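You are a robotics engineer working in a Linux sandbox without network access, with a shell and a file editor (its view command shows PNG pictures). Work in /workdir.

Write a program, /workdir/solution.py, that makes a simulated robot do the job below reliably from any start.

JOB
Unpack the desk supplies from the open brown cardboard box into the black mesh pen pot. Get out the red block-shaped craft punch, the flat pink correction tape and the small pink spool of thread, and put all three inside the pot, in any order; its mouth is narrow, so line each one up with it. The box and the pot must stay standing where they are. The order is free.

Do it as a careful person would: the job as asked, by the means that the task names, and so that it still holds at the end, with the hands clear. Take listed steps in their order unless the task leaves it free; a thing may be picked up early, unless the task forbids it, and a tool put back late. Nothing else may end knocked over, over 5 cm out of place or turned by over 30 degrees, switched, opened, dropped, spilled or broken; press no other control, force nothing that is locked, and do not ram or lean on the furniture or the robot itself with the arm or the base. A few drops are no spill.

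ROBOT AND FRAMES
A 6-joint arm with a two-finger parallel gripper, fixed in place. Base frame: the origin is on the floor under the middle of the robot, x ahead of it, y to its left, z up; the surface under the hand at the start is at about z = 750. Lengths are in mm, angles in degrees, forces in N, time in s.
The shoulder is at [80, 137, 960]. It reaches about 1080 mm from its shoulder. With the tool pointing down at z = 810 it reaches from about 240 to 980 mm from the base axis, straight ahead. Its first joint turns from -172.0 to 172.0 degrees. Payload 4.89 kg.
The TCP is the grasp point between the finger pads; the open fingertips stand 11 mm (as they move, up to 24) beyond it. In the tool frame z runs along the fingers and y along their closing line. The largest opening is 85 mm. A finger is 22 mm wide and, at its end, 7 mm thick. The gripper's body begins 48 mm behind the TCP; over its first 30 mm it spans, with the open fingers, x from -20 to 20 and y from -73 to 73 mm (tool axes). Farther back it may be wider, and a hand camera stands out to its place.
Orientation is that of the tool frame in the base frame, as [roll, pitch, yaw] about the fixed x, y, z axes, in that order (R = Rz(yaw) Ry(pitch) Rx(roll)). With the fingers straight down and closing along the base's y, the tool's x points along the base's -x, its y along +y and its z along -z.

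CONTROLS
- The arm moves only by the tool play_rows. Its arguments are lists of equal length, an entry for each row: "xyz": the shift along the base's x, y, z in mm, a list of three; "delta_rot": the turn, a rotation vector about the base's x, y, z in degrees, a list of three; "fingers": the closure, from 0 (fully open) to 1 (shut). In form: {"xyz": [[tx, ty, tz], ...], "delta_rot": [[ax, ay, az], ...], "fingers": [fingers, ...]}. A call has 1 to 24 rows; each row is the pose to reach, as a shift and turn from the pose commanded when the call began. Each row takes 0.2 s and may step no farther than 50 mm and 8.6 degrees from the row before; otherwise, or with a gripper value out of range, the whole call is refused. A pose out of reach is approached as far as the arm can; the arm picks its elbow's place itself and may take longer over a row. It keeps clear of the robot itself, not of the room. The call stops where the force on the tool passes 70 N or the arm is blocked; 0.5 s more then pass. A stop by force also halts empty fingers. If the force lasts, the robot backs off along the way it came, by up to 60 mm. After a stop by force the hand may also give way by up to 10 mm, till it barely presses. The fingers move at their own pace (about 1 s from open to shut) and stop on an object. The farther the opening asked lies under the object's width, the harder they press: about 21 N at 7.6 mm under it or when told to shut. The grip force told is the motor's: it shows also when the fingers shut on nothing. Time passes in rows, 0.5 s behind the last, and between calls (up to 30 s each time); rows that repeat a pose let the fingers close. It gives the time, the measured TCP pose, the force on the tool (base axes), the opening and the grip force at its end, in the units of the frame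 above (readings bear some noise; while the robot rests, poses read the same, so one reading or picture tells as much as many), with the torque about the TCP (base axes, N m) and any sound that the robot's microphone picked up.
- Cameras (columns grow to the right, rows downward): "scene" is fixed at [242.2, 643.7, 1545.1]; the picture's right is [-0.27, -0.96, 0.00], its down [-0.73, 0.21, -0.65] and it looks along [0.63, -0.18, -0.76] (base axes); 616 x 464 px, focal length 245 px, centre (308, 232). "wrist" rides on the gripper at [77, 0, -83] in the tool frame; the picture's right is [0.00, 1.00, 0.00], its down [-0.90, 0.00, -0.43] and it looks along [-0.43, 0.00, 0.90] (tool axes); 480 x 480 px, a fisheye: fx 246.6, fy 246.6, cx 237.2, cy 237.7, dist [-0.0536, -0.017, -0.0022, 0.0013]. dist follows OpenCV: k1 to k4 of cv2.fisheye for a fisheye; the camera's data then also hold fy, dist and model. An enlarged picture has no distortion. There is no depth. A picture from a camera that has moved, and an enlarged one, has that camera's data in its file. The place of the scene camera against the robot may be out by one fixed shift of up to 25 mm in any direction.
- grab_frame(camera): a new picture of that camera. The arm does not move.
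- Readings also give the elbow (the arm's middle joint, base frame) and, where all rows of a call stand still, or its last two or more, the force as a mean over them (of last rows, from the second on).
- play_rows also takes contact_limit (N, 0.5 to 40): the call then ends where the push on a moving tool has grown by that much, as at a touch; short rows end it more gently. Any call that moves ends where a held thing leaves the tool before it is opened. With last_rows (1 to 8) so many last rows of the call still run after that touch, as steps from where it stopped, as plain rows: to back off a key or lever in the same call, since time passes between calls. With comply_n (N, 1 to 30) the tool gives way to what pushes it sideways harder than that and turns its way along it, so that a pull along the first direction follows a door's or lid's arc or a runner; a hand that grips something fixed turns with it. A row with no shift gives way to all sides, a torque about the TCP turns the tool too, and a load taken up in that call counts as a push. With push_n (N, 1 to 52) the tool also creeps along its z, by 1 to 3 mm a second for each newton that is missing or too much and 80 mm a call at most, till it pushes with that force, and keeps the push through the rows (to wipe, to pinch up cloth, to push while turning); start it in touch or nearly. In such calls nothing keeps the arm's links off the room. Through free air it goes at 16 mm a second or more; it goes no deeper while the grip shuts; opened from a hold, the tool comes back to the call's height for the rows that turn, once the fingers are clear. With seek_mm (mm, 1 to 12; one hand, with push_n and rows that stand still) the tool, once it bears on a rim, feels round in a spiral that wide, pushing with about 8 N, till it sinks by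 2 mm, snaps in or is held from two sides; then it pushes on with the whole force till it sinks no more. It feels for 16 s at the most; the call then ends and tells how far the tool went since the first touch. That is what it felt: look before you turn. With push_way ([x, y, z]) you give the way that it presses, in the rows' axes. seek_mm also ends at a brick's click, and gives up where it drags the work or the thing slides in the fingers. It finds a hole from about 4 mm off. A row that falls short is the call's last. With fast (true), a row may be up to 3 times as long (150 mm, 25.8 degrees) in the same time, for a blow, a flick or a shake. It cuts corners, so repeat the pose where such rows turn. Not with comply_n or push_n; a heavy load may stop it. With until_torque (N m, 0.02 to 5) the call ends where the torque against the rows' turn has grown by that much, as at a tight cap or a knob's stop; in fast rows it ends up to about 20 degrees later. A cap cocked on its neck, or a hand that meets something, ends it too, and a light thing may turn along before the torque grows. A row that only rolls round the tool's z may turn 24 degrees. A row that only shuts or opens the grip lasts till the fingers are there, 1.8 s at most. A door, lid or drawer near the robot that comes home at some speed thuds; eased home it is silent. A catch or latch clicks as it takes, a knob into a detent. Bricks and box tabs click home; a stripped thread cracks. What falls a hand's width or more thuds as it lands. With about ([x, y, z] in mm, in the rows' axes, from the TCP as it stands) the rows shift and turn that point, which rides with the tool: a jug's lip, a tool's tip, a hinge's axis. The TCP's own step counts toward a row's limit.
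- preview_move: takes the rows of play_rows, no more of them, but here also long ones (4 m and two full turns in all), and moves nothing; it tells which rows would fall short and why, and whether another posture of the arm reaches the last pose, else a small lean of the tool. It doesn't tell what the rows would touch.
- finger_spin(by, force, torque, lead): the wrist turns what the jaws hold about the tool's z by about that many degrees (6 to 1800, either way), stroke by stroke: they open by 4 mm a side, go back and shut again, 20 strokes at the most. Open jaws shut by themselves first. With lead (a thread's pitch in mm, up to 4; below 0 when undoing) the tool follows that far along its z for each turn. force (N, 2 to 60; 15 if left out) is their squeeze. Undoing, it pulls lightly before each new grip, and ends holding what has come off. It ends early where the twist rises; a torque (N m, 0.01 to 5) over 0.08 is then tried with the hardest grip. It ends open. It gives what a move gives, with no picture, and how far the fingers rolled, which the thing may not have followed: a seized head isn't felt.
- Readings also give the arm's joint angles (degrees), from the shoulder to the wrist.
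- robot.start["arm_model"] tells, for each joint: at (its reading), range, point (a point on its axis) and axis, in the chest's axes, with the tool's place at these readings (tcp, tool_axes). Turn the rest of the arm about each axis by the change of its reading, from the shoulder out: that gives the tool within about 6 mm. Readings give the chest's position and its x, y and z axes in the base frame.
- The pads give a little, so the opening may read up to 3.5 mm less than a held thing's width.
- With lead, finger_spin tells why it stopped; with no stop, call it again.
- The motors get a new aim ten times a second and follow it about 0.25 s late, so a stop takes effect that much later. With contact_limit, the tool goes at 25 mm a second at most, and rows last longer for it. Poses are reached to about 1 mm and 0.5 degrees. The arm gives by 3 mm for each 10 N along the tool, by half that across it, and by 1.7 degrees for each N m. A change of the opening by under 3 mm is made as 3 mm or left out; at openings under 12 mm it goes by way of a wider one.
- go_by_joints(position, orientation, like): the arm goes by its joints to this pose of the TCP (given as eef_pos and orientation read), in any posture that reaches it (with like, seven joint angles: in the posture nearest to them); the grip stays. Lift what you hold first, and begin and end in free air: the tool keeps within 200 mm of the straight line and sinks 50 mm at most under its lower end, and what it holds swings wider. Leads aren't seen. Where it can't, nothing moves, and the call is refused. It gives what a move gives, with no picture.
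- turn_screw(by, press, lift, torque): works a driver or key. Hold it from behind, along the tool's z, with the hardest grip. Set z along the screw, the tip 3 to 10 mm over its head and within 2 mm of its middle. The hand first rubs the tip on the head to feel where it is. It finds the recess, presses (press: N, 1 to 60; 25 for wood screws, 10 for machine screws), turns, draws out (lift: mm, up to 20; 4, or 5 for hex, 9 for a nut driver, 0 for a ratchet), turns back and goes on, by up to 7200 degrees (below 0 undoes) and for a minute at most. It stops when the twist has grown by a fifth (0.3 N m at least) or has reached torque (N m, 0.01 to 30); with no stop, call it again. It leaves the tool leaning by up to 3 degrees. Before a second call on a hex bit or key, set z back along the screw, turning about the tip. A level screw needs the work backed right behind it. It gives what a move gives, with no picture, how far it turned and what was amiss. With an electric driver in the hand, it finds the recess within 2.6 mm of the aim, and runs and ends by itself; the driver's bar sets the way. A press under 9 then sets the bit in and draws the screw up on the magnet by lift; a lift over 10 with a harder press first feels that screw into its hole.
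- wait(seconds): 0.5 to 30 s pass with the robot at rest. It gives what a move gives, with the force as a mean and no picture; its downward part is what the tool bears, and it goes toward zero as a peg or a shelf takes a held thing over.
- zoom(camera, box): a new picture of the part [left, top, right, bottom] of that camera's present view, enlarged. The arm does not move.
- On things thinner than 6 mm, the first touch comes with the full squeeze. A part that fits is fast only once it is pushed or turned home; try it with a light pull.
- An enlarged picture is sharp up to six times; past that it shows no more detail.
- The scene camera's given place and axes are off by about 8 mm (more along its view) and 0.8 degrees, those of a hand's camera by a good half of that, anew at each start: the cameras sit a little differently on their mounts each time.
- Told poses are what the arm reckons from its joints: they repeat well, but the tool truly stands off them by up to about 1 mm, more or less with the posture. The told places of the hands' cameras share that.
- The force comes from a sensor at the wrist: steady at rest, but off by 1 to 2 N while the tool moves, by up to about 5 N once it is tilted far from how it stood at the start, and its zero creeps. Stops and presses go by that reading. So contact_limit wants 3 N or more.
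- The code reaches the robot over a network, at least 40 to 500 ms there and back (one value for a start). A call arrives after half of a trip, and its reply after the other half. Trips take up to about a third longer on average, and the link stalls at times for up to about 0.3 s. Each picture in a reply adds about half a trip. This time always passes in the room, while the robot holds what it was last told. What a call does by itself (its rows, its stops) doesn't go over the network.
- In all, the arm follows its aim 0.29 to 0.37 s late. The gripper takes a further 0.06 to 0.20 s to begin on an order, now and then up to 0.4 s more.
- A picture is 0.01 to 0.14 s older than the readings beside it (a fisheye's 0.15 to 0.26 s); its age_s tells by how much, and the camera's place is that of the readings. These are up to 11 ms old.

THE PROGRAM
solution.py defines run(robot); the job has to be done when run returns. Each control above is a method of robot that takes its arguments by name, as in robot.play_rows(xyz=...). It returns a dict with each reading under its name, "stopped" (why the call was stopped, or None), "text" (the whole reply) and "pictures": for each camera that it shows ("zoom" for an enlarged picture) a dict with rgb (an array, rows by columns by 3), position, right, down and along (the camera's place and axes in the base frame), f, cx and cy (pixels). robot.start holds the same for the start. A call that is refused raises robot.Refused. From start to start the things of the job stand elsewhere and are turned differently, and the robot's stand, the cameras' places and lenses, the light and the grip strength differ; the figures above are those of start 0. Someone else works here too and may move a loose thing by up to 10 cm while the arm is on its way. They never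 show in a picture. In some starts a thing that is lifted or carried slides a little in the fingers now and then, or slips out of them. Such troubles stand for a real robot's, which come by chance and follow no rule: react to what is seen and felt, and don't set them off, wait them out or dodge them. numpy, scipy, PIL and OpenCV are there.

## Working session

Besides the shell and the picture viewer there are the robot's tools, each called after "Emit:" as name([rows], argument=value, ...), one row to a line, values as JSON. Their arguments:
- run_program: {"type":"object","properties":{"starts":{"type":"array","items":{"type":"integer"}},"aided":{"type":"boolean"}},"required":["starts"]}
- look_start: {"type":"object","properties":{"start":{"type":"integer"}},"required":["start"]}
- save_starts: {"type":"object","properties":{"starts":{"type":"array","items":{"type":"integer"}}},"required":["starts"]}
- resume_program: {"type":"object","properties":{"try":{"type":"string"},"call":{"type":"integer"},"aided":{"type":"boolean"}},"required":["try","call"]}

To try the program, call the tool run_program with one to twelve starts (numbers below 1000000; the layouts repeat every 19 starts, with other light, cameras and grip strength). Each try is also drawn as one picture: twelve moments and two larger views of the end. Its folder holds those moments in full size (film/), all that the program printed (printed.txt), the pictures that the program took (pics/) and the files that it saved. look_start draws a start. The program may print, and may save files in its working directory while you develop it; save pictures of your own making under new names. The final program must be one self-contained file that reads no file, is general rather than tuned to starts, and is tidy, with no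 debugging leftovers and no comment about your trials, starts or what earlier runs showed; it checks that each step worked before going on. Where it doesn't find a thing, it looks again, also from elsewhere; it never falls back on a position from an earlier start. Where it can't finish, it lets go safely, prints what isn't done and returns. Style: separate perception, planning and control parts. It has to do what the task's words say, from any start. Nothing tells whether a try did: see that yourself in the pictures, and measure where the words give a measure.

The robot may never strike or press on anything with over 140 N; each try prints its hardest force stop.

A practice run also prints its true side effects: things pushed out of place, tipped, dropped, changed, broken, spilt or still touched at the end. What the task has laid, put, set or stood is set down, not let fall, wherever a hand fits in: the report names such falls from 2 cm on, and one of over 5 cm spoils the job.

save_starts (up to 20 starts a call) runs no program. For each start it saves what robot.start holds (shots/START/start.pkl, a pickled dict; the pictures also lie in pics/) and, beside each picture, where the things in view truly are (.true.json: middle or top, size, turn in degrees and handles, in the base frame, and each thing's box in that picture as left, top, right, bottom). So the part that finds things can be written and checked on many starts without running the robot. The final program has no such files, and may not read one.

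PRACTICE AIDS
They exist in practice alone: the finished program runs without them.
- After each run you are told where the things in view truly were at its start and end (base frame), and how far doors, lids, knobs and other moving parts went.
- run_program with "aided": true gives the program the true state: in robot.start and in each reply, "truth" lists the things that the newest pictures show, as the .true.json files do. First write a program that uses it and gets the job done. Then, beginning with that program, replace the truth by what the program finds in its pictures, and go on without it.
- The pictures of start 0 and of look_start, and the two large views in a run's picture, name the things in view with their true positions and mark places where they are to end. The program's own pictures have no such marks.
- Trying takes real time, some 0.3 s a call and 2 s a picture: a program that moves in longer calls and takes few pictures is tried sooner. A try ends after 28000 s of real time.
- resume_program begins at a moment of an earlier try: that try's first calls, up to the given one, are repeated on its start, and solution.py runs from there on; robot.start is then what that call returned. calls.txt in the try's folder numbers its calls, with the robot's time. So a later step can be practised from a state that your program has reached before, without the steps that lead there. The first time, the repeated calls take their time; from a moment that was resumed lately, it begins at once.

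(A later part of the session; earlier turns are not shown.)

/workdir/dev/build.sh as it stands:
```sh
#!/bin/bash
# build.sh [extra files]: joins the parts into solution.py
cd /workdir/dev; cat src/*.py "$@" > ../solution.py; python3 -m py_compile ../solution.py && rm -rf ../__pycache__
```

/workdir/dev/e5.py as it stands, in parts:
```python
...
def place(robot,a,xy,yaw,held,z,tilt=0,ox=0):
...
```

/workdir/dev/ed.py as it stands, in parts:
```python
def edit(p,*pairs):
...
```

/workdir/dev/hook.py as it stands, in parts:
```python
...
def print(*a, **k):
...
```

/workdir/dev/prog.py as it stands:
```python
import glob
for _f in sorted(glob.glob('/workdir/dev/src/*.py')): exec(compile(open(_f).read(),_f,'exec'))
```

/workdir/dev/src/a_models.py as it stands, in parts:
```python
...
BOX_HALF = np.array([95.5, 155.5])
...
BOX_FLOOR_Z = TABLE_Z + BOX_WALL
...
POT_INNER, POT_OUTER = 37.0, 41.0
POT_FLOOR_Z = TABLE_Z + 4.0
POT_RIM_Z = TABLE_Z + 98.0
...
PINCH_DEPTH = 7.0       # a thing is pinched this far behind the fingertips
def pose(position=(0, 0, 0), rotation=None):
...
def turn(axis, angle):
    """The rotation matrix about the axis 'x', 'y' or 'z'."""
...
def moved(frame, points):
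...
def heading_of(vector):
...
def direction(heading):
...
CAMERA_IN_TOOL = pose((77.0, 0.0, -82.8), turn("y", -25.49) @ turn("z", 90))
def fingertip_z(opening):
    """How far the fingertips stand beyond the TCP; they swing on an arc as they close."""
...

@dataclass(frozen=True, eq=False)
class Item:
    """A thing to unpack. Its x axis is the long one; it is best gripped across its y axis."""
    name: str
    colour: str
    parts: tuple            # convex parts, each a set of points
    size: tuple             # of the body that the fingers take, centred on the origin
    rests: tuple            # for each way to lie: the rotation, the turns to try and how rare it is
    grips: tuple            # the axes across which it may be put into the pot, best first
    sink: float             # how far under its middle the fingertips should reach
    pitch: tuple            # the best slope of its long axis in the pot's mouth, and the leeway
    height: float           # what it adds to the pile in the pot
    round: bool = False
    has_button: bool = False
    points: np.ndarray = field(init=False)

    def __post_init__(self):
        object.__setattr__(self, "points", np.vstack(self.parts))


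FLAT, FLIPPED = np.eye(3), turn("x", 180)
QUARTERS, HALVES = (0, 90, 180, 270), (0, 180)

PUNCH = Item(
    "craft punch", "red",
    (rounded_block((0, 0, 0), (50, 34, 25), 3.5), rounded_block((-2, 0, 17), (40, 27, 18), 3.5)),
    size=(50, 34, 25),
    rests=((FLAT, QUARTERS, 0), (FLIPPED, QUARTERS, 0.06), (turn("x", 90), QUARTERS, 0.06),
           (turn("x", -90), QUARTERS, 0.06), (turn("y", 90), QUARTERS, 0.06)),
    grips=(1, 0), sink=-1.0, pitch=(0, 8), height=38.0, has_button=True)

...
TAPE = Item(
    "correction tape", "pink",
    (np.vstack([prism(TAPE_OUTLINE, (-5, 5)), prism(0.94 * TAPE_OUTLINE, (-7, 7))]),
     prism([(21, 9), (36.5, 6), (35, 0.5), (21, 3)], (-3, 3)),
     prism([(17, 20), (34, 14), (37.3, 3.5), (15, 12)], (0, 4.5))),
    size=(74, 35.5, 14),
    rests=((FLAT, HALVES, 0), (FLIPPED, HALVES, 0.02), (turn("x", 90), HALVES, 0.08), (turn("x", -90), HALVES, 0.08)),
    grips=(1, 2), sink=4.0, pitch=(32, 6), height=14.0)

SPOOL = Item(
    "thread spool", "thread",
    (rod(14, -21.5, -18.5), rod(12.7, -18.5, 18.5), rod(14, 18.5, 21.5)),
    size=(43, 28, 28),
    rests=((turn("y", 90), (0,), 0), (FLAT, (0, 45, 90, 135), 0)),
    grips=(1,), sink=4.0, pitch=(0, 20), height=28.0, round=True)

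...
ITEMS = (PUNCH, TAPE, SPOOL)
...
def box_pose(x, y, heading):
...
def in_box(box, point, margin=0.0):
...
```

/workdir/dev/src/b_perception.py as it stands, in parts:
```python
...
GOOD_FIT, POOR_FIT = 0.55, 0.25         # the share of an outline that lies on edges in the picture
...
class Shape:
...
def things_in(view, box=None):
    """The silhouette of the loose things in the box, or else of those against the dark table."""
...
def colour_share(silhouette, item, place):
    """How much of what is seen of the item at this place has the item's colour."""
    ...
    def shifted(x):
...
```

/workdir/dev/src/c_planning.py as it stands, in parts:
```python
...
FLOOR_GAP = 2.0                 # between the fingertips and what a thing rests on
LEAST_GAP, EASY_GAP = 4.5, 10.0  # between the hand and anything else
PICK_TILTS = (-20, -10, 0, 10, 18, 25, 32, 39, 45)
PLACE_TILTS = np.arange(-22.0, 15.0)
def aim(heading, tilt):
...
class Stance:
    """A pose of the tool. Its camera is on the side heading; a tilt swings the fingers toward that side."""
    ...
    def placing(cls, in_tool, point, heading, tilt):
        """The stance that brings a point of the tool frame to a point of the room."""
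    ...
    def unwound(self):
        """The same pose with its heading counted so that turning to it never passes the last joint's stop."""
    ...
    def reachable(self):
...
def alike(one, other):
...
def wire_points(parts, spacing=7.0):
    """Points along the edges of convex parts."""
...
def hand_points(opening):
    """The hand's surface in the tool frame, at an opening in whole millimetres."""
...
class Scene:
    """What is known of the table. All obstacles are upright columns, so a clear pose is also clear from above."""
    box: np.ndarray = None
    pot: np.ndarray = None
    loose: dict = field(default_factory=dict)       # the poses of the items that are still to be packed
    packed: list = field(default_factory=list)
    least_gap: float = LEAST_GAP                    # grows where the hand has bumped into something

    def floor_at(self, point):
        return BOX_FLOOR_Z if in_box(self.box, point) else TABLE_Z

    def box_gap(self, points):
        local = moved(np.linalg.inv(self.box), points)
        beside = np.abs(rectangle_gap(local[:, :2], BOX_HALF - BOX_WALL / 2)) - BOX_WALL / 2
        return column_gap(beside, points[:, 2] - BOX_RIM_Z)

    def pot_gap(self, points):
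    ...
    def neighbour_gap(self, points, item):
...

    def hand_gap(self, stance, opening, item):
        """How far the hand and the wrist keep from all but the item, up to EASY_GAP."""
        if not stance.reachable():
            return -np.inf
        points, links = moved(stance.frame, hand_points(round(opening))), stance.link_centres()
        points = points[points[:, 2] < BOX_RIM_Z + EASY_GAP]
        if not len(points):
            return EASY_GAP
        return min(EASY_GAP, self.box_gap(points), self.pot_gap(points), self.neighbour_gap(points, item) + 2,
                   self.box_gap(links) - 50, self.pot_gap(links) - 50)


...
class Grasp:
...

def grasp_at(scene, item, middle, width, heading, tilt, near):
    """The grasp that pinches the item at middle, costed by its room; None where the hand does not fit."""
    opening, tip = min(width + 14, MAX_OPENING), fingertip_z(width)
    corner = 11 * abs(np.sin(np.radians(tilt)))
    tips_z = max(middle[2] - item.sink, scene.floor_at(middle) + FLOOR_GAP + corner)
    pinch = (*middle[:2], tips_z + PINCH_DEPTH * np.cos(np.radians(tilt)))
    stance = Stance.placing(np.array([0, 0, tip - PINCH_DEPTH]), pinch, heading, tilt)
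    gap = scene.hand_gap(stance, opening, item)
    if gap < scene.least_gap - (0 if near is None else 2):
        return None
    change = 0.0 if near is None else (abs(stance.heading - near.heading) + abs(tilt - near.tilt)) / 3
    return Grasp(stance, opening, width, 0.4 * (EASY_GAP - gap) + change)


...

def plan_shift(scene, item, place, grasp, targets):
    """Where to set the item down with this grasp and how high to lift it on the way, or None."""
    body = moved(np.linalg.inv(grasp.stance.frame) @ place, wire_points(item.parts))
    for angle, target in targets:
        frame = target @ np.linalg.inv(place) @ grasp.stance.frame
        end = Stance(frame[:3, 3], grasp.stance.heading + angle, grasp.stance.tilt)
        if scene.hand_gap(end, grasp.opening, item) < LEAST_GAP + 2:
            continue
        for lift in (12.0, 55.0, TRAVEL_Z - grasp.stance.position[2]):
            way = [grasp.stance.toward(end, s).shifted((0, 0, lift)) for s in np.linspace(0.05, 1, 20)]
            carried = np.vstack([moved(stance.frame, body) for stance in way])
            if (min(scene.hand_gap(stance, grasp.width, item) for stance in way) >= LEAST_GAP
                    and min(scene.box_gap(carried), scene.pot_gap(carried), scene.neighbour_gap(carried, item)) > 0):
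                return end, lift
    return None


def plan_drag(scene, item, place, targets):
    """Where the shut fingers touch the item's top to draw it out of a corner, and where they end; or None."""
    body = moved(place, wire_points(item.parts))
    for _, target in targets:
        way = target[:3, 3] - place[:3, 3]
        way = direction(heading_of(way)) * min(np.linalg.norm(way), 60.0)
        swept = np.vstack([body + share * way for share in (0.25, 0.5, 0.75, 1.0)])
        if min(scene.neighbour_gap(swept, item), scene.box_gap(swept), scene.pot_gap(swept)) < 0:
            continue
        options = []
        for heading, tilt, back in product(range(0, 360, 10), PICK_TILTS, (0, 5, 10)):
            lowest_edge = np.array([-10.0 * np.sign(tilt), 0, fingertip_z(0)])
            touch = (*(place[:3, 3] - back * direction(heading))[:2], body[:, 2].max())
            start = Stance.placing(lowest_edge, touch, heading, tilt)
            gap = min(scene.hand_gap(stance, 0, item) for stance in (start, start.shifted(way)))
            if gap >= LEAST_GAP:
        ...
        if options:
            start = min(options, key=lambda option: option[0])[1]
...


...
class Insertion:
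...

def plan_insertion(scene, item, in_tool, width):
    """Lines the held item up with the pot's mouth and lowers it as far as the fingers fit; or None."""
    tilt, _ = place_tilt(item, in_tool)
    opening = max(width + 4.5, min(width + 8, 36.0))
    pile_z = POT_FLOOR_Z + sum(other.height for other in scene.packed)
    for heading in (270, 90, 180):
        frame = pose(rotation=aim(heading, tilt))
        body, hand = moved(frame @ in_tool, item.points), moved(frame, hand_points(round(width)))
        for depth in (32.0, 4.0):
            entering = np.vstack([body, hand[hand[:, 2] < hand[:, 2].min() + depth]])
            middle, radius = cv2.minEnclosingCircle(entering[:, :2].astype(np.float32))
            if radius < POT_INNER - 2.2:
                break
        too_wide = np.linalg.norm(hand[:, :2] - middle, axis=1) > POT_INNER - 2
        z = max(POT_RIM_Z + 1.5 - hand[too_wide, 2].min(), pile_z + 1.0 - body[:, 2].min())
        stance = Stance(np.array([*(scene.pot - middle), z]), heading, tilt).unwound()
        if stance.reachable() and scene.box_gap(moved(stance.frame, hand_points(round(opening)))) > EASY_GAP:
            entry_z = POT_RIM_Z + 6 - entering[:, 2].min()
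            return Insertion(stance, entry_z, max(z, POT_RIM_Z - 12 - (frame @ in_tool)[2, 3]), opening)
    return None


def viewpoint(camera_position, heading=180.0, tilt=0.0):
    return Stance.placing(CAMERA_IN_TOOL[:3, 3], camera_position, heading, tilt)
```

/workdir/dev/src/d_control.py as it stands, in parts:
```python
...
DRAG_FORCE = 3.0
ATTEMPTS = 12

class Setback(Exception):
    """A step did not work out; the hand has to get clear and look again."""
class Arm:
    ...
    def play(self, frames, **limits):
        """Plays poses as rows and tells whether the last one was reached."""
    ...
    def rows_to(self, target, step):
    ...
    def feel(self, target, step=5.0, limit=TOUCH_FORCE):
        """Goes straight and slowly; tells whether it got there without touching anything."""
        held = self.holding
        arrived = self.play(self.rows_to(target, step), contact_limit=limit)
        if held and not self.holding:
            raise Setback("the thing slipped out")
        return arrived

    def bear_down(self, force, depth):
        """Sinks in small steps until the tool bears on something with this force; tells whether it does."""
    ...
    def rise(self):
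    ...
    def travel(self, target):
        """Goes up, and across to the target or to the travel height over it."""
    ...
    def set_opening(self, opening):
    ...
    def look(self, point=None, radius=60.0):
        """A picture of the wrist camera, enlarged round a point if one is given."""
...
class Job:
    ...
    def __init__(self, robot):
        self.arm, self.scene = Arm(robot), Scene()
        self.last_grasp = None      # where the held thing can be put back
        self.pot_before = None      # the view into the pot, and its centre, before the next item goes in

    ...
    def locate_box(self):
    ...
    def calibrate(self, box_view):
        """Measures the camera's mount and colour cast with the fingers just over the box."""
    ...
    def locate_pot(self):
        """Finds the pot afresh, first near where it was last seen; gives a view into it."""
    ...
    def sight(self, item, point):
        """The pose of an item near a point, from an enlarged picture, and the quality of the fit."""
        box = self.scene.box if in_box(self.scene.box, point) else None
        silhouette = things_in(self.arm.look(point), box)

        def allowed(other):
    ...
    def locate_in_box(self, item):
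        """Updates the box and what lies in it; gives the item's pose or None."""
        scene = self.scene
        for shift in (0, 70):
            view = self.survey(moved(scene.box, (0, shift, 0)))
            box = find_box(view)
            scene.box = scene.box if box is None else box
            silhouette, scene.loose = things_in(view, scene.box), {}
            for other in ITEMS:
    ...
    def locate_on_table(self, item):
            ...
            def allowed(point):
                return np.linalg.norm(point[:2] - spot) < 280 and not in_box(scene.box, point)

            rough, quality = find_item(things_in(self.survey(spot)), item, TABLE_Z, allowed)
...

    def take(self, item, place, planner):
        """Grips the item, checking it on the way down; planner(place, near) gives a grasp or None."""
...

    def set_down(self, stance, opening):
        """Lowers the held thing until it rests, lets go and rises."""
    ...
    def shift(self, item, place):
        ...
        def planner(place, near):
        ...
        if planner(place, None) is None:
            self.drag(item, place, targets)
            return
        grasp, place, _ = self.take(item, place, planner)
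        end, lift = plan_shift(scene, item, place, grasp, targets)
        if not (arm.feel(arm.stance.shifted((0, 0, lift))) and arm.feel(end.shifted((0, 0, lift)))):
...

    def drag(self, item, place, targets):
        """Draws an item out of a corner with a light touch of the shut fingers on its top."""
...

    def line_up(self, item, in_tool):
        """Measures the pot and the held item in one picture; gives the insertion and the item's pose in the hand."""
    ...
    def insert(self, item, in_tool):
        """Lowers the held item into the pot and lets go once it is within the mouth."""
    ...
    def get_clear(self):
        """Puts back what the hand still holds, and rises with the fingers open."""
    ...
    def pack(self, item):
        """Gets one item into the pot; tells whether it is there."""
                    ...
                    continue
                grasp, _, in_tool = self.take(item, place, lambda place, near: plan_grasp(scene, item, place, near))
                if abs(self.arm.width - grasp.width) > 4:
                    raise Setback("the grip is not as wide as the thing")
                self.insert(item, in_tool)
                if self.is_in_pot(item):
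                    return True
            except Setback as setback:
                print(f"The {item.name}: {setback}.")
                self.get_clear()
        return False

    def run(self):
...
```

View /tmp/a.png

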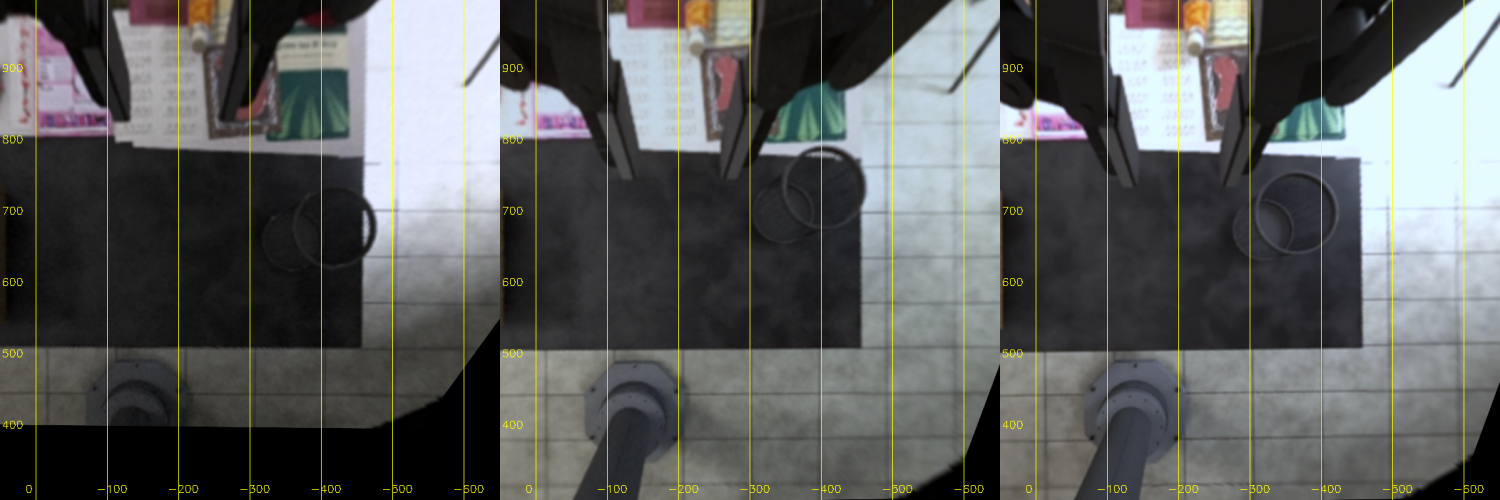

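```bash
cd /workdir/dev; cat ed.py; cp -r src src_v1; python3 - <<'E'
from ed import *
edit(A,
('''    grips: tuple            # the axes across which it may be put into the pot, best first
    sink: float             # how far under its middle the fingertips should reach
    pitch: tuple            # the best slope of its long axis in the pot's mouth, and the leeway
    height: float           # what it adds to the pile in the pot
    round: bool = False
    has_button: bool = False
''','''    grips: tuple            # the axes along which the fingers may close on it, best first
    sink: float             # how far under its middle the fingertips should reach
    slopes: tuple           # good slopes of its long axis in the pot's mouth
    leeway: float           # and how far it may lie off them
    height: float           # what it adds to the pile in the pot
    waist: float = 0.0      # by how much the grip may be narrower than the body
    round: bool = False
'''),
('''        object.__setattr__(self, "points", np.vstack(self.parts))
''','''        object.__setattr__(self, "points", np.vstack(self.parts))

    def stands(self, place):
        """Whether it stands on one end."""
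        return abs(place[2, 0]) > 0.7
'''),
('grips=(1, 0), sink=-1.0, pitch=(0, 8), height=38.0, has_button=True)','grips=(1, 0), sink=-1.0, slopes=(0, 90), leeway=8.0, height=38.0)'),
('grips=(1, 2), sink=4.0, pitch=(32, 6), height=14.0)','grips=(1, 2), sink=4.0, slopes=(32,), leeway=6.0, height=18.0)'),
('grips=(1,), sink=4.0, pitch=(0, 20), height=28.0, round=True)','grips=(1, 0), sink=10.0, slopes=(0,), leeway=16.0, height=28.0, waist=11.0, round=True)'))

edit(C,
('''    least_gap: float = LEAST_GAP                    # grows where the hand has bumped into something
''','''    failures: list = field(default_factory=list)    # stances that have not worked on the present item
'''),
('''    def hand_gap(self, stance, opening, item):''','''    def body_gap(self, points, item):
        return min(self.box_gap(points), self.pot_gap(points), self.neighbour_gap(points, item))

    def in_sight(self, stance, point):
        """Whether the wrist camera sees a point past the box's walls and the pot."""
        line = np.linspace(moved(stance.frame, CAMERA_IN_TOOL[:3, 3]), point, 40)
        line = line[line[:, 2] > min(point[2] + 45, line[0, 2] - 1)]
        return min(self.box_gap(line), self.pot_gap(line)) > 10

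    def stance_cost(self, stance, gap):
        """What speaks against a stance: little room, and that it has failed before."""
        failures = sum(alike(stance, other) for other in self.failures)
        return 0.4 * (EASY_GAP - gap) + 4.0 * failures ** 2

    def hand_gap(self, stance, opening, item):'''),
(('def grasp_at(scene','def plan_shift(scene'),'''def closing_headings(scene, item, place, axis):
    """The headings at which the fingers close along an axis of the item."""
    if abs(place[2, axis]) > 0.3:
        return []
    if item.round and item.stands(place):
        return heading_of(scene.box[:, 0]) + np.arange(0, 360, 15)
    return heading_of(place[:, axis]) + np.array([90, 270])


def grasp_at(scene, item, middle, axis, heading, tilt, near):
    """The grasp that pinches the item at middle, or None where the hand does not fit.

    near is a stance that the hand has already made for; it favours grasps like that one.
    """
    width = item.size[axis]
    corner = 11 * abs(np.sin(np.radians(tilt)))
    tips_z = max(middle[2] - item.sink, scene.floor_at(middle) + FLOOR_GAP + corner)
    pinch = (*middle[:2], tips_z + PINCH_DEPTH * np.cos(np.radians(tilt)))
    stance = Stance.placing(np.array([0, 0, fingertip_z(width) - PINCH_DEPTH]), pinch, heading, tilt)
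    opening = width + 14
    gap = scene.hand_gap(stance, opening, item)
    if gap < LEAST_GAP - (0 if near is None else 2):
        return None
    cost = scene.stance_cost(stance, gap) + abs(tilt - 10) / 50
    if not scene.in_sight(stance.shifted((0, 0, CHECK_HEIGHT)), middle):
        cost += 4.0
    if near is not None and not alike(stance, near):
        cost += 6.0
    return Grasp(stance, opening, width, cost)


def place_tilt(item, in_tool):
    """The tool's tilt that gives a held item its best slope in the pot's mouth, and what that costs."""
    angle = np.radians(PLACE_TILTS)
    long_axis = in_tool[:3, 0]
    slope = np.degrees(np.arcsin(np.clip(long_axis[2] * np.cos(angle) - long_axis[0] * np.sin(angle), -1, 1)))
    misfit = np.min([np.abs(np.abs(slope) - wanted) for wanted in item.slopes], axis=0)
    tip_up = slope * item.slopes[0] < 0
    costs = (misfit / item.leeway) ** 2 + (PLACE_TILTS / 12) ** 2 + 2.0 * tip_up
    return float(PLACE_TILTS[np.argmin(costs)]), float(costs.min())


def plan_grasp(scene, item, place, near=None):
    """The best grasp with which the item can go into the pot, or None."""
    axis = min(item.grips, key=lambda axis: abs(place[2, axis]) > 0.3)
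    grasps = []
    for heading, tilt in product(closing_headings(scene, item, place, axis), PICK_TILTS):
        _, cost = place_tilt(item, pose(rotation=aim(heading, tilt).T @ place[:3, :3]))
        grasp = cost < 6 and grasp_at(scene, item, place[:3, 3], axis, heading, tilt, near)
        if grasp and grasp.cost < WORST_COST:
            grasps.append(replace(grasp, cost=grasp.cost + cost))
    return min(grasps, key=lambda grasp: grasp.cost, default=None)


def loose_grasps(scene, item, place, near=None):
    """Grasps that are good enough to shift the item, the best first. A tall thing is taken near its top."""
    middle, grasps = place[:3, 3] + (0, 0, 15.0 * item.stands(place)), []
    for axis in item.grips:
        for heading, tilt, back in product(closing_headings(scene, item, place, axis), PICK_TILTS, (0, 6)):
            grasp = grasp_at(scene, item, middle - back * direction(heading), axis, heading, tilt, near)
            if grasp and grasp.cost < WORST_COST:
                grasps.append(replace(grasp, cost=grasp.cost + back / 4))
    return sorted(grasps, key=lambda grasp: grasp.cost)


def free_places(scene, item, place):
    """Poses in the box at which the item is easy to grasp, as (turn, pose), the best first."""
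    angles = (0,) if item.round and item.stands(place) else (0, -30, 30, -60, 60, 90, -90)
    height = place[2, 3] - scene.floor_at(place[:3, 3]) + BOX_FLOOR_Z
    options = []
    for x, y, angle in product((0, -20, 20, -40, 40), range(-90, 91, 30), angles):
        target = pose(moved(scene.box, (x, y, height)), turn("z", angle) @ place[:3, :3])
        if scene.neighbour_gap(moved(target, item.points), item) > 12:
            grasp = plan_grasp(scene, item, target)
            way = np.linalg.norm(target[:2, 3] - place[:2, 3]) / 200 + abs(angle) / 90 + abs(x) / 40
            options.append((way + (grasp.cost if grasp else 20), angle, target))
    return [option[1:] for option in sorted(options, key=lambda option: option[0])]


'''),
('''                    and min(scene.box_gap(carried), scene.pot_gap(carried), scene.neighbour_gap(carried, item)) > 0):''',
'''                    and scene.body_gap(carried, item) > min(0.0, present_gap) - 0.5):'''),
('''    for angle, target in targets:
        frame = target''','''    present_gap = scene.body_gap(moved(grasp.stance.frame, body), item)
    for angle, target in targets:
        frame = target'''),
(('def plan_drag(scene','@dataclass\nclass Insertion'),'''def crampedness(scene, item, place):
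    """How hard the item is to get at in a pose."""
    grasp = plan_grasp(scene, item, place)
    body = moved(place, item.points)
    if in_box(scene.box, place[:3, 3]):
        cost = np.linalg.norm(moved(np.linalg.inv(scene.box), place[:3, 3])[:2] / BOX_HALF) * 10
    else:
        cost = 10 - min(scene.box_gap(body), scene.pot_gap(body), 100) / 10
    return cost - min(scene.neighbour_gap(body, item), 30) / 6 + (grasp.cost if grasp else 15)


def plan_drag(scene, item, place):
    """Where the shut fingers touch the item's top to draw it to a freer place, and their way; or None."""
    body = moved(place, wire_points(item.parts))
    present_gap, rolls = scene.body_gap(body, item), item.round and not item.stands(place)
    ways = []
    for angle, length in product(range(0, 360, 20), (25.0, 45.0, 65.0)):
        way = length * direction(heading_of(place[:, int(item.stands(place))]) + angle)
        swept = np.vstack([body + share * way for share in np.linspace(0.15, 1, 6)])
        if scene.body_gap(swept, item) > min(0.0, present_gap) - 1.5:
            ways.append((crampedness(scene, item, pose(way) @ place) + length / 50 + 4.0 * (rolls and angle % 180 > 0), way))
    touches = []
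    for heading, tilt, back in product(range(0, 360, 10), PICK_TILTS[2:], (0, 5, 10)):
        lowest_edge = np.array([-10.0 * np.sign(tilt), 0, fingertip_z(0)])
        top = (*(place[:3, 3] - back * direction(heading))[:2], body[:, 2].max() - item.waist / 2 * rolls)
        start = Stance.placing(lowest_edge, top, heading, tilt)
        gap = scene.hand_gap(start, 0, item)
        if gap >= LEAST_GAP:
            touches.append((scene.stance_cost(start, gap) + back / 8 + tilt / 30 + abs(start.heading - 180) / 500, start))
    touches.sort(key=lambda touch: touch[0])
    for _, way in sorted(ways, key=lambda option: option[0])[:20]:
        for _, start in touches[:40]:
            if all(scene.hand_gap(start.shifted(share * way), 0, item) >= LEAST_GAP for share in (1.0, 0.5)):
                return start, way
    return None


'''),
(('def plan_insertion(scene','def viewpoint('),'''def plan_insertion(scene, item, in_tool, width):
    """Lines the held item up with the pot's mouth and lowers it as far as the fingers fit; or None.

    Sloping things all go in with their low ends to the same side, so that they nest.
    """
    tilt, _ = place_tilt(item, in_tool)
    opening = max(width + 4.5, min(width + item.waist + 8, 36.0))
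    pile_z = POT_FLOOR_Z + sum(other.height for other in scene.packed)
    long_axis = aim(0, tilt) @ in_tool[:3, 0]
    for heading in (90, 270, 180) if long_axis[0] * long_axis[2] > 0.25 else (270, 90, 180):
        frame = pose(rotation=aim(heading, tilt))
        body, hand = moved(frame @ in_tool, item.points), moved(frame, hand_points(round(opening - 4.5)))
        for depth in (32.0, 4.0):
            entering = np.vstack([body, hand[hand[:, 2] < hand[:, 2].min() + depth]])
            middle, radius = cv2.minEnclosingCircle(entering[:, :2].astype(np.float32))
            if radius < POT_INNER - 2.2:
                break
        too_wide = np.linalg.norm(hand[:, :2] - middle, axis=1) > POT_INNER - 2
        z = max(POT_RIM_Z + 1.5 - hand[too_wide, 2].min(), pile_z + 1.0 - body[:, 2].min())
        stance = Stance(np.array([*(scene.pot - middle), z]), heading, tilt).unwound()
        if stance.reachable() and scene.box_gap(moved(stance.frame, hand_points(round(opening)))) > EASY_GAP:
            entry_z = POT_RIM_Z + 6 - entering[:, 2].min()
            return Insertion(stance, entry_z, max(z, POT_RIM_Z - 5 - (frame @ in_tool)[2, 3]), opening)
    return None


'''),
('''PICK_TILTS = (''','''CHECK_HEIGHT = 50.0             # over a grasp, where the hand takes a last look at the thing
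WORST_COST = 15.0               # of a grasp that is still worth a try
PICK_TILTS = ('''))
E
cat > t_plan.py <<'E'
from prog import *
import time,sys
from collections import Counter
from multiprocessing import Pool
def initial(bx,by):
    return {PUNCH:pose((bx,by,765.5)),TAPE:pose((bx,by-91,760),turn('z',-67)),SPOOL:pose((bx,by+85,774.5),turn('y',90))}
def sample(rng,k,mode):
    bx,by=rng.choice([590,640,690]),rng.choice([150,200,250])
    sc=Scene(box_pose(bx,by,0),np.array([bx+rng.uniform(-95,95),by-rng.uniform(265,500)]),initial(bx,by))
    it=ITEMS[k]
    for o in ITEMS[:k]: del sc.loose[o]; sc.packed.append(o)
    while 1:
        p=sc.loose[it].copy()
        if mode=='move': p[:3,3]+=direction(rng.uniform(0,360))*rng.uniform(50,100)
        else:
            rests=it.rests if it is PUNCH else it.rests[:2]
            R=rests[rng.integers(len(rests))][0] if rng.random()<.3 else it.rests[1 if it is SPOOL else 0][0]
            p[:3,:3]=turn('z',rng.uniform(0,360))@R
            if mode=='corner': p[:2,3]=(bx+rng.choice([-1,1])*rng.uniform(45,80),by+rng.choice([-1,1])*rng.uniform(105,140))
            elif mode=='fall': p[:2,3]=(bx+rng.uniform(-80,80),by+rng.uniform(-140,140))
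            else: p[:2,3]=(bx+rng.uniform(-90,90),rng.uniform(sc.pot[1]-60,by-160))
            p[2,3]=sc.floor_at(p[:3,3])-np.min(it.points@p[2,:3])
        b=moved(p,wire_points(it.parts))
        ins=all(in_box(sc.box,q,-3) for q in moved(p,it.points)[::3])
        if (ins if mode!='table' else not in_box(sc.box,p[:3,3],10)) and sc.body_gap(b,it)>0: return sc,it,p
def story(a):
    seed,k,mode=a; rng=np.random.default_rng(seed); sc,it,p=sample(rng,k,mode); out=[]; t0=time.time()
    d=f"{it.name} {mode} {(p[:2,3]-sc.box[:2,3]).round()} h{heading_of(p[:,0]):.0f} z{p[2,3]:.0f} zz{p[2,2]:.0f} nb{sc.neighbour_gap(moved(p,it.points),it):.0f} seed {seed}"
    for n in range(6):
        sc.loose[it]=p
        g=plan_grasp(sc,it,p)
        if g:
            i=plan_insertion(sc,it,np.linalg.inv(g.stance.frame)@p,g.width-it.waist)
            out.append('take' if i else 'NOINS'); break
        r=None; G=loose_grasps(sc,it,p)
        if G:
            F=free_places(sc,it,p)
            for g in G[:15]:
                r=plan_shift(sc,it,p,g,F)
                if r: break
        if r:
            p=r[0].frame@np.linalg.inv(g.stance.frame)@p; out.append('shift'); continue
        r=plan_drag(sc,it,p)
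        if not r: out.append('FAIL'); break
        way=r[1]; tag='drag'
        if it.round and not it.stands(p) and abs(way@p[:3,0])<.99*np.linalg.norm(way):
            ax=(way@p[:3,0])*p[:3,0]; side=way-ax; f=min(1,20/np.linalg.norm(side)); way=f*(ax+.6*side); tag='roll'
        p=pose(way)@p; out.append(tag)
    return it.name,mode,' '.join(out),d,time.time()-t0
if __name__=='__main__':
  sc=Scene(box_pose(640,200,0),np.array([730.,-64]),initial(640,200))
  for it in ITEMS:
    g=plan_grasp(sc,it,sc.loose[it]); print(it.name,g)
    i=plan_insertion(sc,it,np.linalg.inv(g.stance.frame)@sc.loose[it],g.width-it.waist); print('   ',i)
    del sc.loose[it]; sc.packed.append(it)
  N=int(sys.argv[1]); jobs=[(s*12+k*4+m,k,mode) for s in range(N) for k in range(3) for m,mode in enumerate(('move','fall','corner','table'))]
  with Pool() as P: R=P.map(story,jobs,chunksize=2)
  C={}
  for n,m,o,d,t in R:
      C.setdefault((n,m),Counter())[o]+=1
      if not o.endswith('take'): print(d,':',o)
  for k in sorted(C): print(k,dict(C[k].most_common()))
  print('max time',max(r[4] for r in R))
E
nproc; OMP_NUM_THREADS=1 timeout 560 python3 t_plan.py 40
```

```text
def edit(p,*pairs):
    s=open(p).read()
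    for a,b in pairs:
        if isinstance(a,tuple):
            i=s.index(a[0]); j=s.index(a[1],i) if a[1] else len(s); s=s[:i]+b+s[j:]
        else:
            assert a in s,a; s=s.replace(a,b)
    open(p,'w').write(s)
A,B,C,D=[f'/workdir/dev/src/{n}.py' for n in ('a_models','b_perception','c_planning','d_control')]
2
craft punch Grasp(stance=Stance(position=array([642.84413477, 200.        , 789.52354411]), heading=np.float64(180.0), tilt=10), opening=48, width=34, cost=0.4809027777777778)
    Insertion(stance=Stance(position=array([730.        , -64.34732771, 834.43214084]), heading=np.float64(270.0), tilt=7.0), entry_z=np.float64(891.7475634347644), inside_z=np.float64(867.1394711911089), opening=38.5)
correction tape Grasp(stance=Stance(position=array([637.32106225, 115.31118184, 780.69616209]), heading=np.float64(293.0), tilt=25), opening=49.5, width=35.5, cost=np.float64(1.1631676258647476))
    Insertion(stance=Stance(position=array([730.        , -68.44747066, 836.81938098]), heading=np.float64(270.0), tilt=-6.0), entry_z=np.float64(896.6416782903602), inside_z=np.float64(864.2712866540369), opening=40.0)
thread spool Grasp(stance=Stance(position=array([640.        , 273.05144883, 781.39829864]), heading=np.float64(90.0), tilt=45), opening=42, width=28, cost=5.762934027777779)
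    Insertion(stance=Stance(position=array([730.        , -64.73043871, 847.46288261]), heading=np.float64(90.0), tilt=-16.0), entry_z=np.float64(890.4628826089665), inside_z=np.float64(856.7947998737187), opening=36.0)
correction tape corner [ 46. 128.] h148 z760 zz1 nb24 seed 90 : FAIL
correction tape fall [ 34. 121.] h166 z760 zz1 nb10 seed 329 : FAIL
('correction tape', 'corner') {'drag take': 17, 'drag drag take': 16, 'take': 4, 'drag shift take': 1, 'FAIL': 1, 'shift take': 1}
('correction tape', 'fall') {'take': 17, 'drag take': 17, 'drag drag take': 4, 'shift take': 1, 'FAIL': 1}
('correction tape', 'move') {'drag take': 25, 'take': 15}
('correction tape', 'table') {'take': 28, 'drag take': 12}
('craft punch', 'corner') {'drag take': 21, 'drag drag take': 6, 'drag shift take': 6, 'shift take': 6, 'drag drag shift take': 1}
('craft punch', 'fall') {'take': 17, 'drag take': 9, 'shift take': 8, 'drag shift take': 3, 'drag drag drag take': 2, 'drag drag take': 1}
('craft punch', 'move') {'take': 34, 'drag take': 3, 'shift take': 3}
('craft punch', 'table') {'take': 27, 'shift take': 10, 'drag take': 3}
('thread spool', 'corner') {'roll shift take': 9, 'drag take': 8, 'roll roll shift take': 7, 'shift take': 4, 'roll roll take': 4, 'roll roll roll shift take': 3, 'take': 2, 'roll take': 2, 'roll roll roll roll take': 1}
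('thread spool', 'fall') {'take': 24, 'shift take': 9, 'roll roll shift take': 3, 'roll roll take': 1, 'roll take': 1, 'drag take': 1, 'roll roll roll take': 1}
('thread spool', 'move') {'take': 25, 'shift take': 9, 'drag take': 6}
('thread spool', 'table') {'take': 33, 'shift take': 5, 'roll shift take': 1, 'drag take': 1}
max time 7.714384317398071
```

```bash
cd /workdir/dev; python3 - <<'E'
from ed import *
edit(D,
('ATTEMPTS = 12','ATTEMPTS = 20'),
('''        held = self.holding
        arrived = self.play(self.rows_to(target, step), contact_limit=limit)
        if held and not self.holding:
''','''        held, width = self.holding, self.width
        arrived = self.play(self.rows_to(target, step), contact_limit=limit)
        if held and (not self.holding or self.width < width - 14):
'''),
('''        self.last_grasp = None      # where the held thing can be put back
''','''        self.attempt = None         # the stance that the hand is making for, until it holds the thing
        self.last_grasp = None      # where the held thing can be put back
'''),
(('    def take(self','    def set_down('),'''    def approach(self, item, place, stance):
        """Goes to just over a stance, and gives the item's pose as it is seen from there."""
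        self.attempt = stance
        self.arm.travel(stance)
        if not self.arm.feel(stance.shifted((0, 0, CHECK_HEIGHT))):
            raise Setback("the hand touched something on its way down")
        if not self.scene.in_sight(self.arm.stance, place[:3, 3]):
            return place
        seen, quality = self.sight(item, place[:3, 3])
        if quality < POOR_FIT or np.linalg.norm(seen[:3, 3] - place[:3, 3]) > 8:
            raise Setback("it does not lie as it did")
        return seen

    def take(self, item, place, planner):
        """Grips the item; planner(place, near) gives a grasp or None. Gives the grasp and the item's pose."""
        arm, scene = self.arm, self.scene
        first = planner(place, None)
        arm.set_opening(first.opening)
        place = self.approach(item, place, first.stance)
        grasp = planner(place, first.stance)
        if grasp is None or not alike(grasp.stance, first.stance):
            raise Setback("it cannot be gripped as was planned")
        if arm.feel(grasp.stance.shifted((0, 0, CHECK_HEIGHT - 6))):
            arm.feel(grasp.stance, step=2.6)
        if arm.frame[2, 3] > grasp.stance.position[2] + 4:
            raise Setback("the fingers touched something before they were round it")
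        if scene.in_sight(arm.stance, place[:3, 3]):
            silhouette = things_in(arm.look(place[:3, 3]), scene.box_round(place[:3, 3]))
            if colour_share(silhouette, item, place) < 0.2:
                raise Setback("it is no longer between the fingers")
        arm.set_opening(0)
        if not (arm.holding and -item.waist - 4 < arm.width - grasp.width < 4):
            arm.set_opening(grasp.opening)
            raise Setback("the fingers did not close on it")
        self.attempt, self.last_grasp = None, grasp
        return grasp, place

'''),
('''        box = self.scene.box if in_box(self.scene.box, point) else None
        silhouette = things_in(self.arm.look(point), box)
''','''        silhouette = things_in(self.arm.look(point), self.scene.box_round(point))
'''),
('''            self.drag(item, place, targets)
            return
        grasp, place, _ = self.take(item, place, planner)
''','''            self.drag(item, place, plan_drag(scene, item, place))
            return
        grasp, place = self.take(item, place, planner)
'''),
(('    def drag(self','    def line_up('),'''    def drag(self, item, place, plan):
        """Draws an item away from a wall with a light touch of the shut fingers on its top."""
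        if plan is None:
            raise Setback("there is no room for the fingers at it")
        arm, (start, way) = self.arm, plan
        arm.set_opening(0)
        start = start.shifted(self.approach(item, place, start)[:3, 3] - place[:3, 3])
        if not (arm.feel(start.shifted((0, 0, 7)), step=2.6) and arm.bear_down(DRAG_FORCE, 14.0)):
            raise Setback("the fingers did not find its top")
        arm.feel(arm.stance.shifted(way), step=3.5, limit=3 * DRAG_FORCE)
        arm.rise()
        self.scene.failures.append(start)

'''),
('''                grasp, _, in_tool = self.take(item, place, lambda place, near: plan_grasp(scene, item, place, near))
                if abs(self.arm.width - grasp.width) > 4:
                    raise Setback("the grip is not as wide as the thing")
                self.insert(item, in_tool)
''','''                _, place = self.take(item, place, lambda place, near: plan_grasp(scene, item, place, near))
                self.insert(item, np.linalg.inv(self.arm.frame) @ place)
'''),
('''        scene = self.scene
        for _ in range(ATTEMPTS):
            try:
''','''        scene = self.scene
        scene.failures = []
        for _ in range(ATTEMPTS):
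            self.attempt = None
            try:
'''),
('''                print(f"The {item.name}: {setback}.")
''','''                print(f"The {item.name}: {setback}.")
                if self.attempt:
                    scene.failures.append(self.attempt)
'''),
('''                return np.linalg.norm(point[:2] - spot) < 280 and not in_box(scene.box, point)
''','''                return (np.linalg.norm(point[:2] - spot) < 280 and not in_box(scene.box, point)
                        and np.linalg.norm(point[:2] - scene.pot) > POT_OUTER)
'''))
edit(C,('''    def box_gap(self, points):''','''    def box_round(self, point):
        return self.box if in_box(self.box, point) else None

    def box_gap(self, points):'''))
E
cat > sc_drag.py <<'E'
def push_to(job, item, goal):
    """test helper: drags an item toward a place in the box"""
    scene = job.scene
    for k in range(3):
        place = job.locate_in_box(item)
        way = moved(scene.box, (*goal, place[2, 3])) - place[:3, 3]
        if np.linalg.norm(way) < 8: return
        way *= min(1, 70 / np.linalg.norm(way))
        body = moved(place, item.points); best = None
        for heading, tilt in product(range(0, 360, 10), PICK_TILTS[2:]):
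            top = (*place[:2, 3], body[:, 2].max() - item.waist / 2 * (item.round and not item.stands(place)))
            s = Stance.placing(np.array([-10.0 * np.sign(tilt), 0, fingertip_z(0)]), top, heading, tilt)
            g = min(scene.hand_gap(q, 0, item) for q in (s, s.shifted(way))) - tilt / 30
            if best is None or g > best[0]: best = g, s
        print("push", item.name, way.round(), round(best[0], 1), best[1].heading, best[1].tilt)
        if best[0] < 2: return
        job.drag(item, place, (best[1], way))
def scenario(job):
    arm, scene = job.arm, job.scene
    arm.set_opening(85); job.calibrate(job.locate_box()); job.pot_before = job.locate_pot(), scene.pot
    side = 1 if scene.pot[1] > -200 else -1
    for item, goal in ((PUNCH, (62 * side, 10)), (TAPE, (62 * side, -108)), (SPOOL, (-70 * side, 130))):
        try:
            push_to(job, item, goal)
        except Setback as e:
            print("setback", e); job.get_clear()
        if job.pack(item): scene.packed.append(item)
    job.get_clear(); print([i.name for i in scene.packed])
E
./build.sh hook.py sc_drag.py
```

```text
(no output)
```

Emit:
run_program(starts=[0,4], aided=true)

```text
start 0: the program ran to its end; ended at 263 s after 137 calls; force stops 0; side effects: none; picture: runs/012_start0/film.png
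truly, at the start (base frame, mm): correction tape middle [640.0, 110.0, 760.0], turned -90.0 degrees; pen pot middle [730.0, -64.0, 799.0], turned -145.0 degrees; craft punch middle [640.0, 200.0, 765.0], turned -90.0 degrees; thread spool middle [640.0, 285.0, 774.0], turned -90.0 degrees; sachets stock box middle [640.0, 200.0, 808.0], turned 0.0 degrees; punch button middle [638.0, 200.0, 785.0], slid to -0.0 (shut 0.0, open 6.0); bead bracelet middle [860.0, 76.0, 755.0], turned -90.0 degrees; reading sticker middle [868.0, 144.0, 750.0], turned -90.0 degrees; blossom note pack middle [867.0, 219.0, 751.0], turned -90.0 degrees; review notepad middle [879.0, -52.0, 752.0], turned -89.0 degrees; flower ruler middle [901.0, 24.0, 751.0], turned -89.0 degrees
truly, at the end (base frame, mm): correction tape middle [723.0, -63.0, 798.0], turned -111.0 degrees; pen pot middle [729.0, -64.0, 799.0], turned -145.0 degrees; craft punch middle [731.0, -64.0, 766.0], turned 17.0 degrees; thread spool middle [731.0, -59.0, 820.0], turned 0.0 degrees; punch button middle [732.0, -66.0, 785.0], slid to -0.0 (shut 0.0, open 6.0); bead bracelet middle [860.0, 76.0, 755.0], turned -90.0 degrees; review notepad middle [879.0, -52.0, 752.0], turned -89.0 degrees; flower ruler middle [901.0, 24.0, 751.0], turned -89.0 degrees; sachets stock box middle [640.0, 200.0, 808.0], turned 0.0 degrees; reading sticker middle [868.0, 144.0, 750.0], turned -90.0 degrees; bouquet sticker middle [926.0, 84.0, 750.0], turned -90.0 degrees; chilli sticker sheet middle [889.0, -170.0, 750.0], its own corners [[798.0, -110.0, 750.0], [801.0, -233.0, 751.0], [979.0, -230.0, 750.0], [977.0, -107.0, 750.0]], 100% lying open; dark rose sticker middle [979.0, -15.0, 750.0], turned -90.0 degrees; library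 card sticker middle [927.0, 139.0, 750.0], turned -90.0 degrees; cushion sticker middle [985.0, -62.0, 750.0], turned -90.0 degrees; blossom note pack middle [867.0, 219.0, 751.0], turned -90.0 degrees
truly, parts that move: punch button slides from 0 (shut) to 6 (open) mm: -0 at the start, -0 to 0.3 on the way, -0 at the end
push craft punch [62.  8.  0.] 10.0 180.0 0
push correction tape [ 61. -19.   0.] -0.3 180.0 0
push thread spool [-60.  37.   0.] 4.7 130.0 32
setback it does not lie as it did
['craft punch', 'correction tape', 'thread spool']
calls 137 t 262.6 real 311

start 4: the program ran to its end; ended at 309 s after 152 calls; force stops 0; side effects: none; picture: runs/012_start4/film.png
truly, at the start (base frame, mm): correction tape middle [590.0, 110.0, 760.0], turned -90.0 degrees; pen pot middle [492.0, -283.0, 799.0], turned 87.0 degrees; craft punch middle [590.0, 200.0, 765.0], turned -90.0 degrees; thread spool middle [590.0, 285.0, 774.0], turned -90.0 degrees; sachets stock box middle [590.0, 200.0, 808.0], turned 0.0 degrees; punch button middle [588.0, 200.0, 785.0], slid to -0.0 (shut 0.0, open 6.0); bead bracelet middle [810.0, 76.0, 755.0], turned -90.0 degrees; reading sticker middle [818.0, 144.0, 750.0], turned -90.0 degrees; blossom note pack middle [817.0, 219.0, 751.0], turned -90.0 degrees; flower ruler middle [851.0, 24.0, 751.0], turned -89.0 degrees; review notepad middle [829.0, -52.0, 752.0], turned -89.0 degrees
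truly, at the end (base frame, mm): correction tape middle [487.0, -281.0, 798.0], turned -121.0 degrees; pen pot middle [491.0, -283.0, 799.0], turned 86.0 degrees; craft punch middle [494.0, -282.0, 766.0], turned 3.0 degrees; thread spool middle [490.0, -285.0, 819.0], turned -1.0 degrees; punch button middle [494.0, -284.0, 785.0], slid to -0.0 (shut 0.0, open 6.0); eye patch sachet middle [820.0, -285.0, 754.0], turned -85.0 degrees; chilli sticker sheet middle [839.0, -170.0, 750.0], its own corners [[748.0, -110.0, 750.0], [751.0, -233.0, 751.0], [929.0, -230.0, 750.0], [927.0, -107.0, 750.0]], 100% lying open; face mask sachet middle [829.0, -375.0, 751.0], turned -88.0 degrees; tube cap middle [871.0, -225.0, 764.0], turned 87.0 degrees; review notepad middle [829.0, -52.0, 752.0], turned -89.0 degrees
truly, parts that move: punch button slides from 0 (shut) to 6 (open) mm: -0 at the start, -0 to -0 on the way, -0 at the end
push craft punch [-62.  11.   0.] 10.0 180.0 0
setback the fingers did not find its top
push correction tape [-63. -16.   0.] -0.5 90.0 0
push thread spool [59. 38.  0.] 4.7 50.0 32
setback it does not lie as it did
The thread spool: stopped in row 6: the held thing left the tool; the commanded pose is now the measured one.
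['craft punch', 'correction tape', 'thread spool']
calls 152 t 308.9 real 362
```

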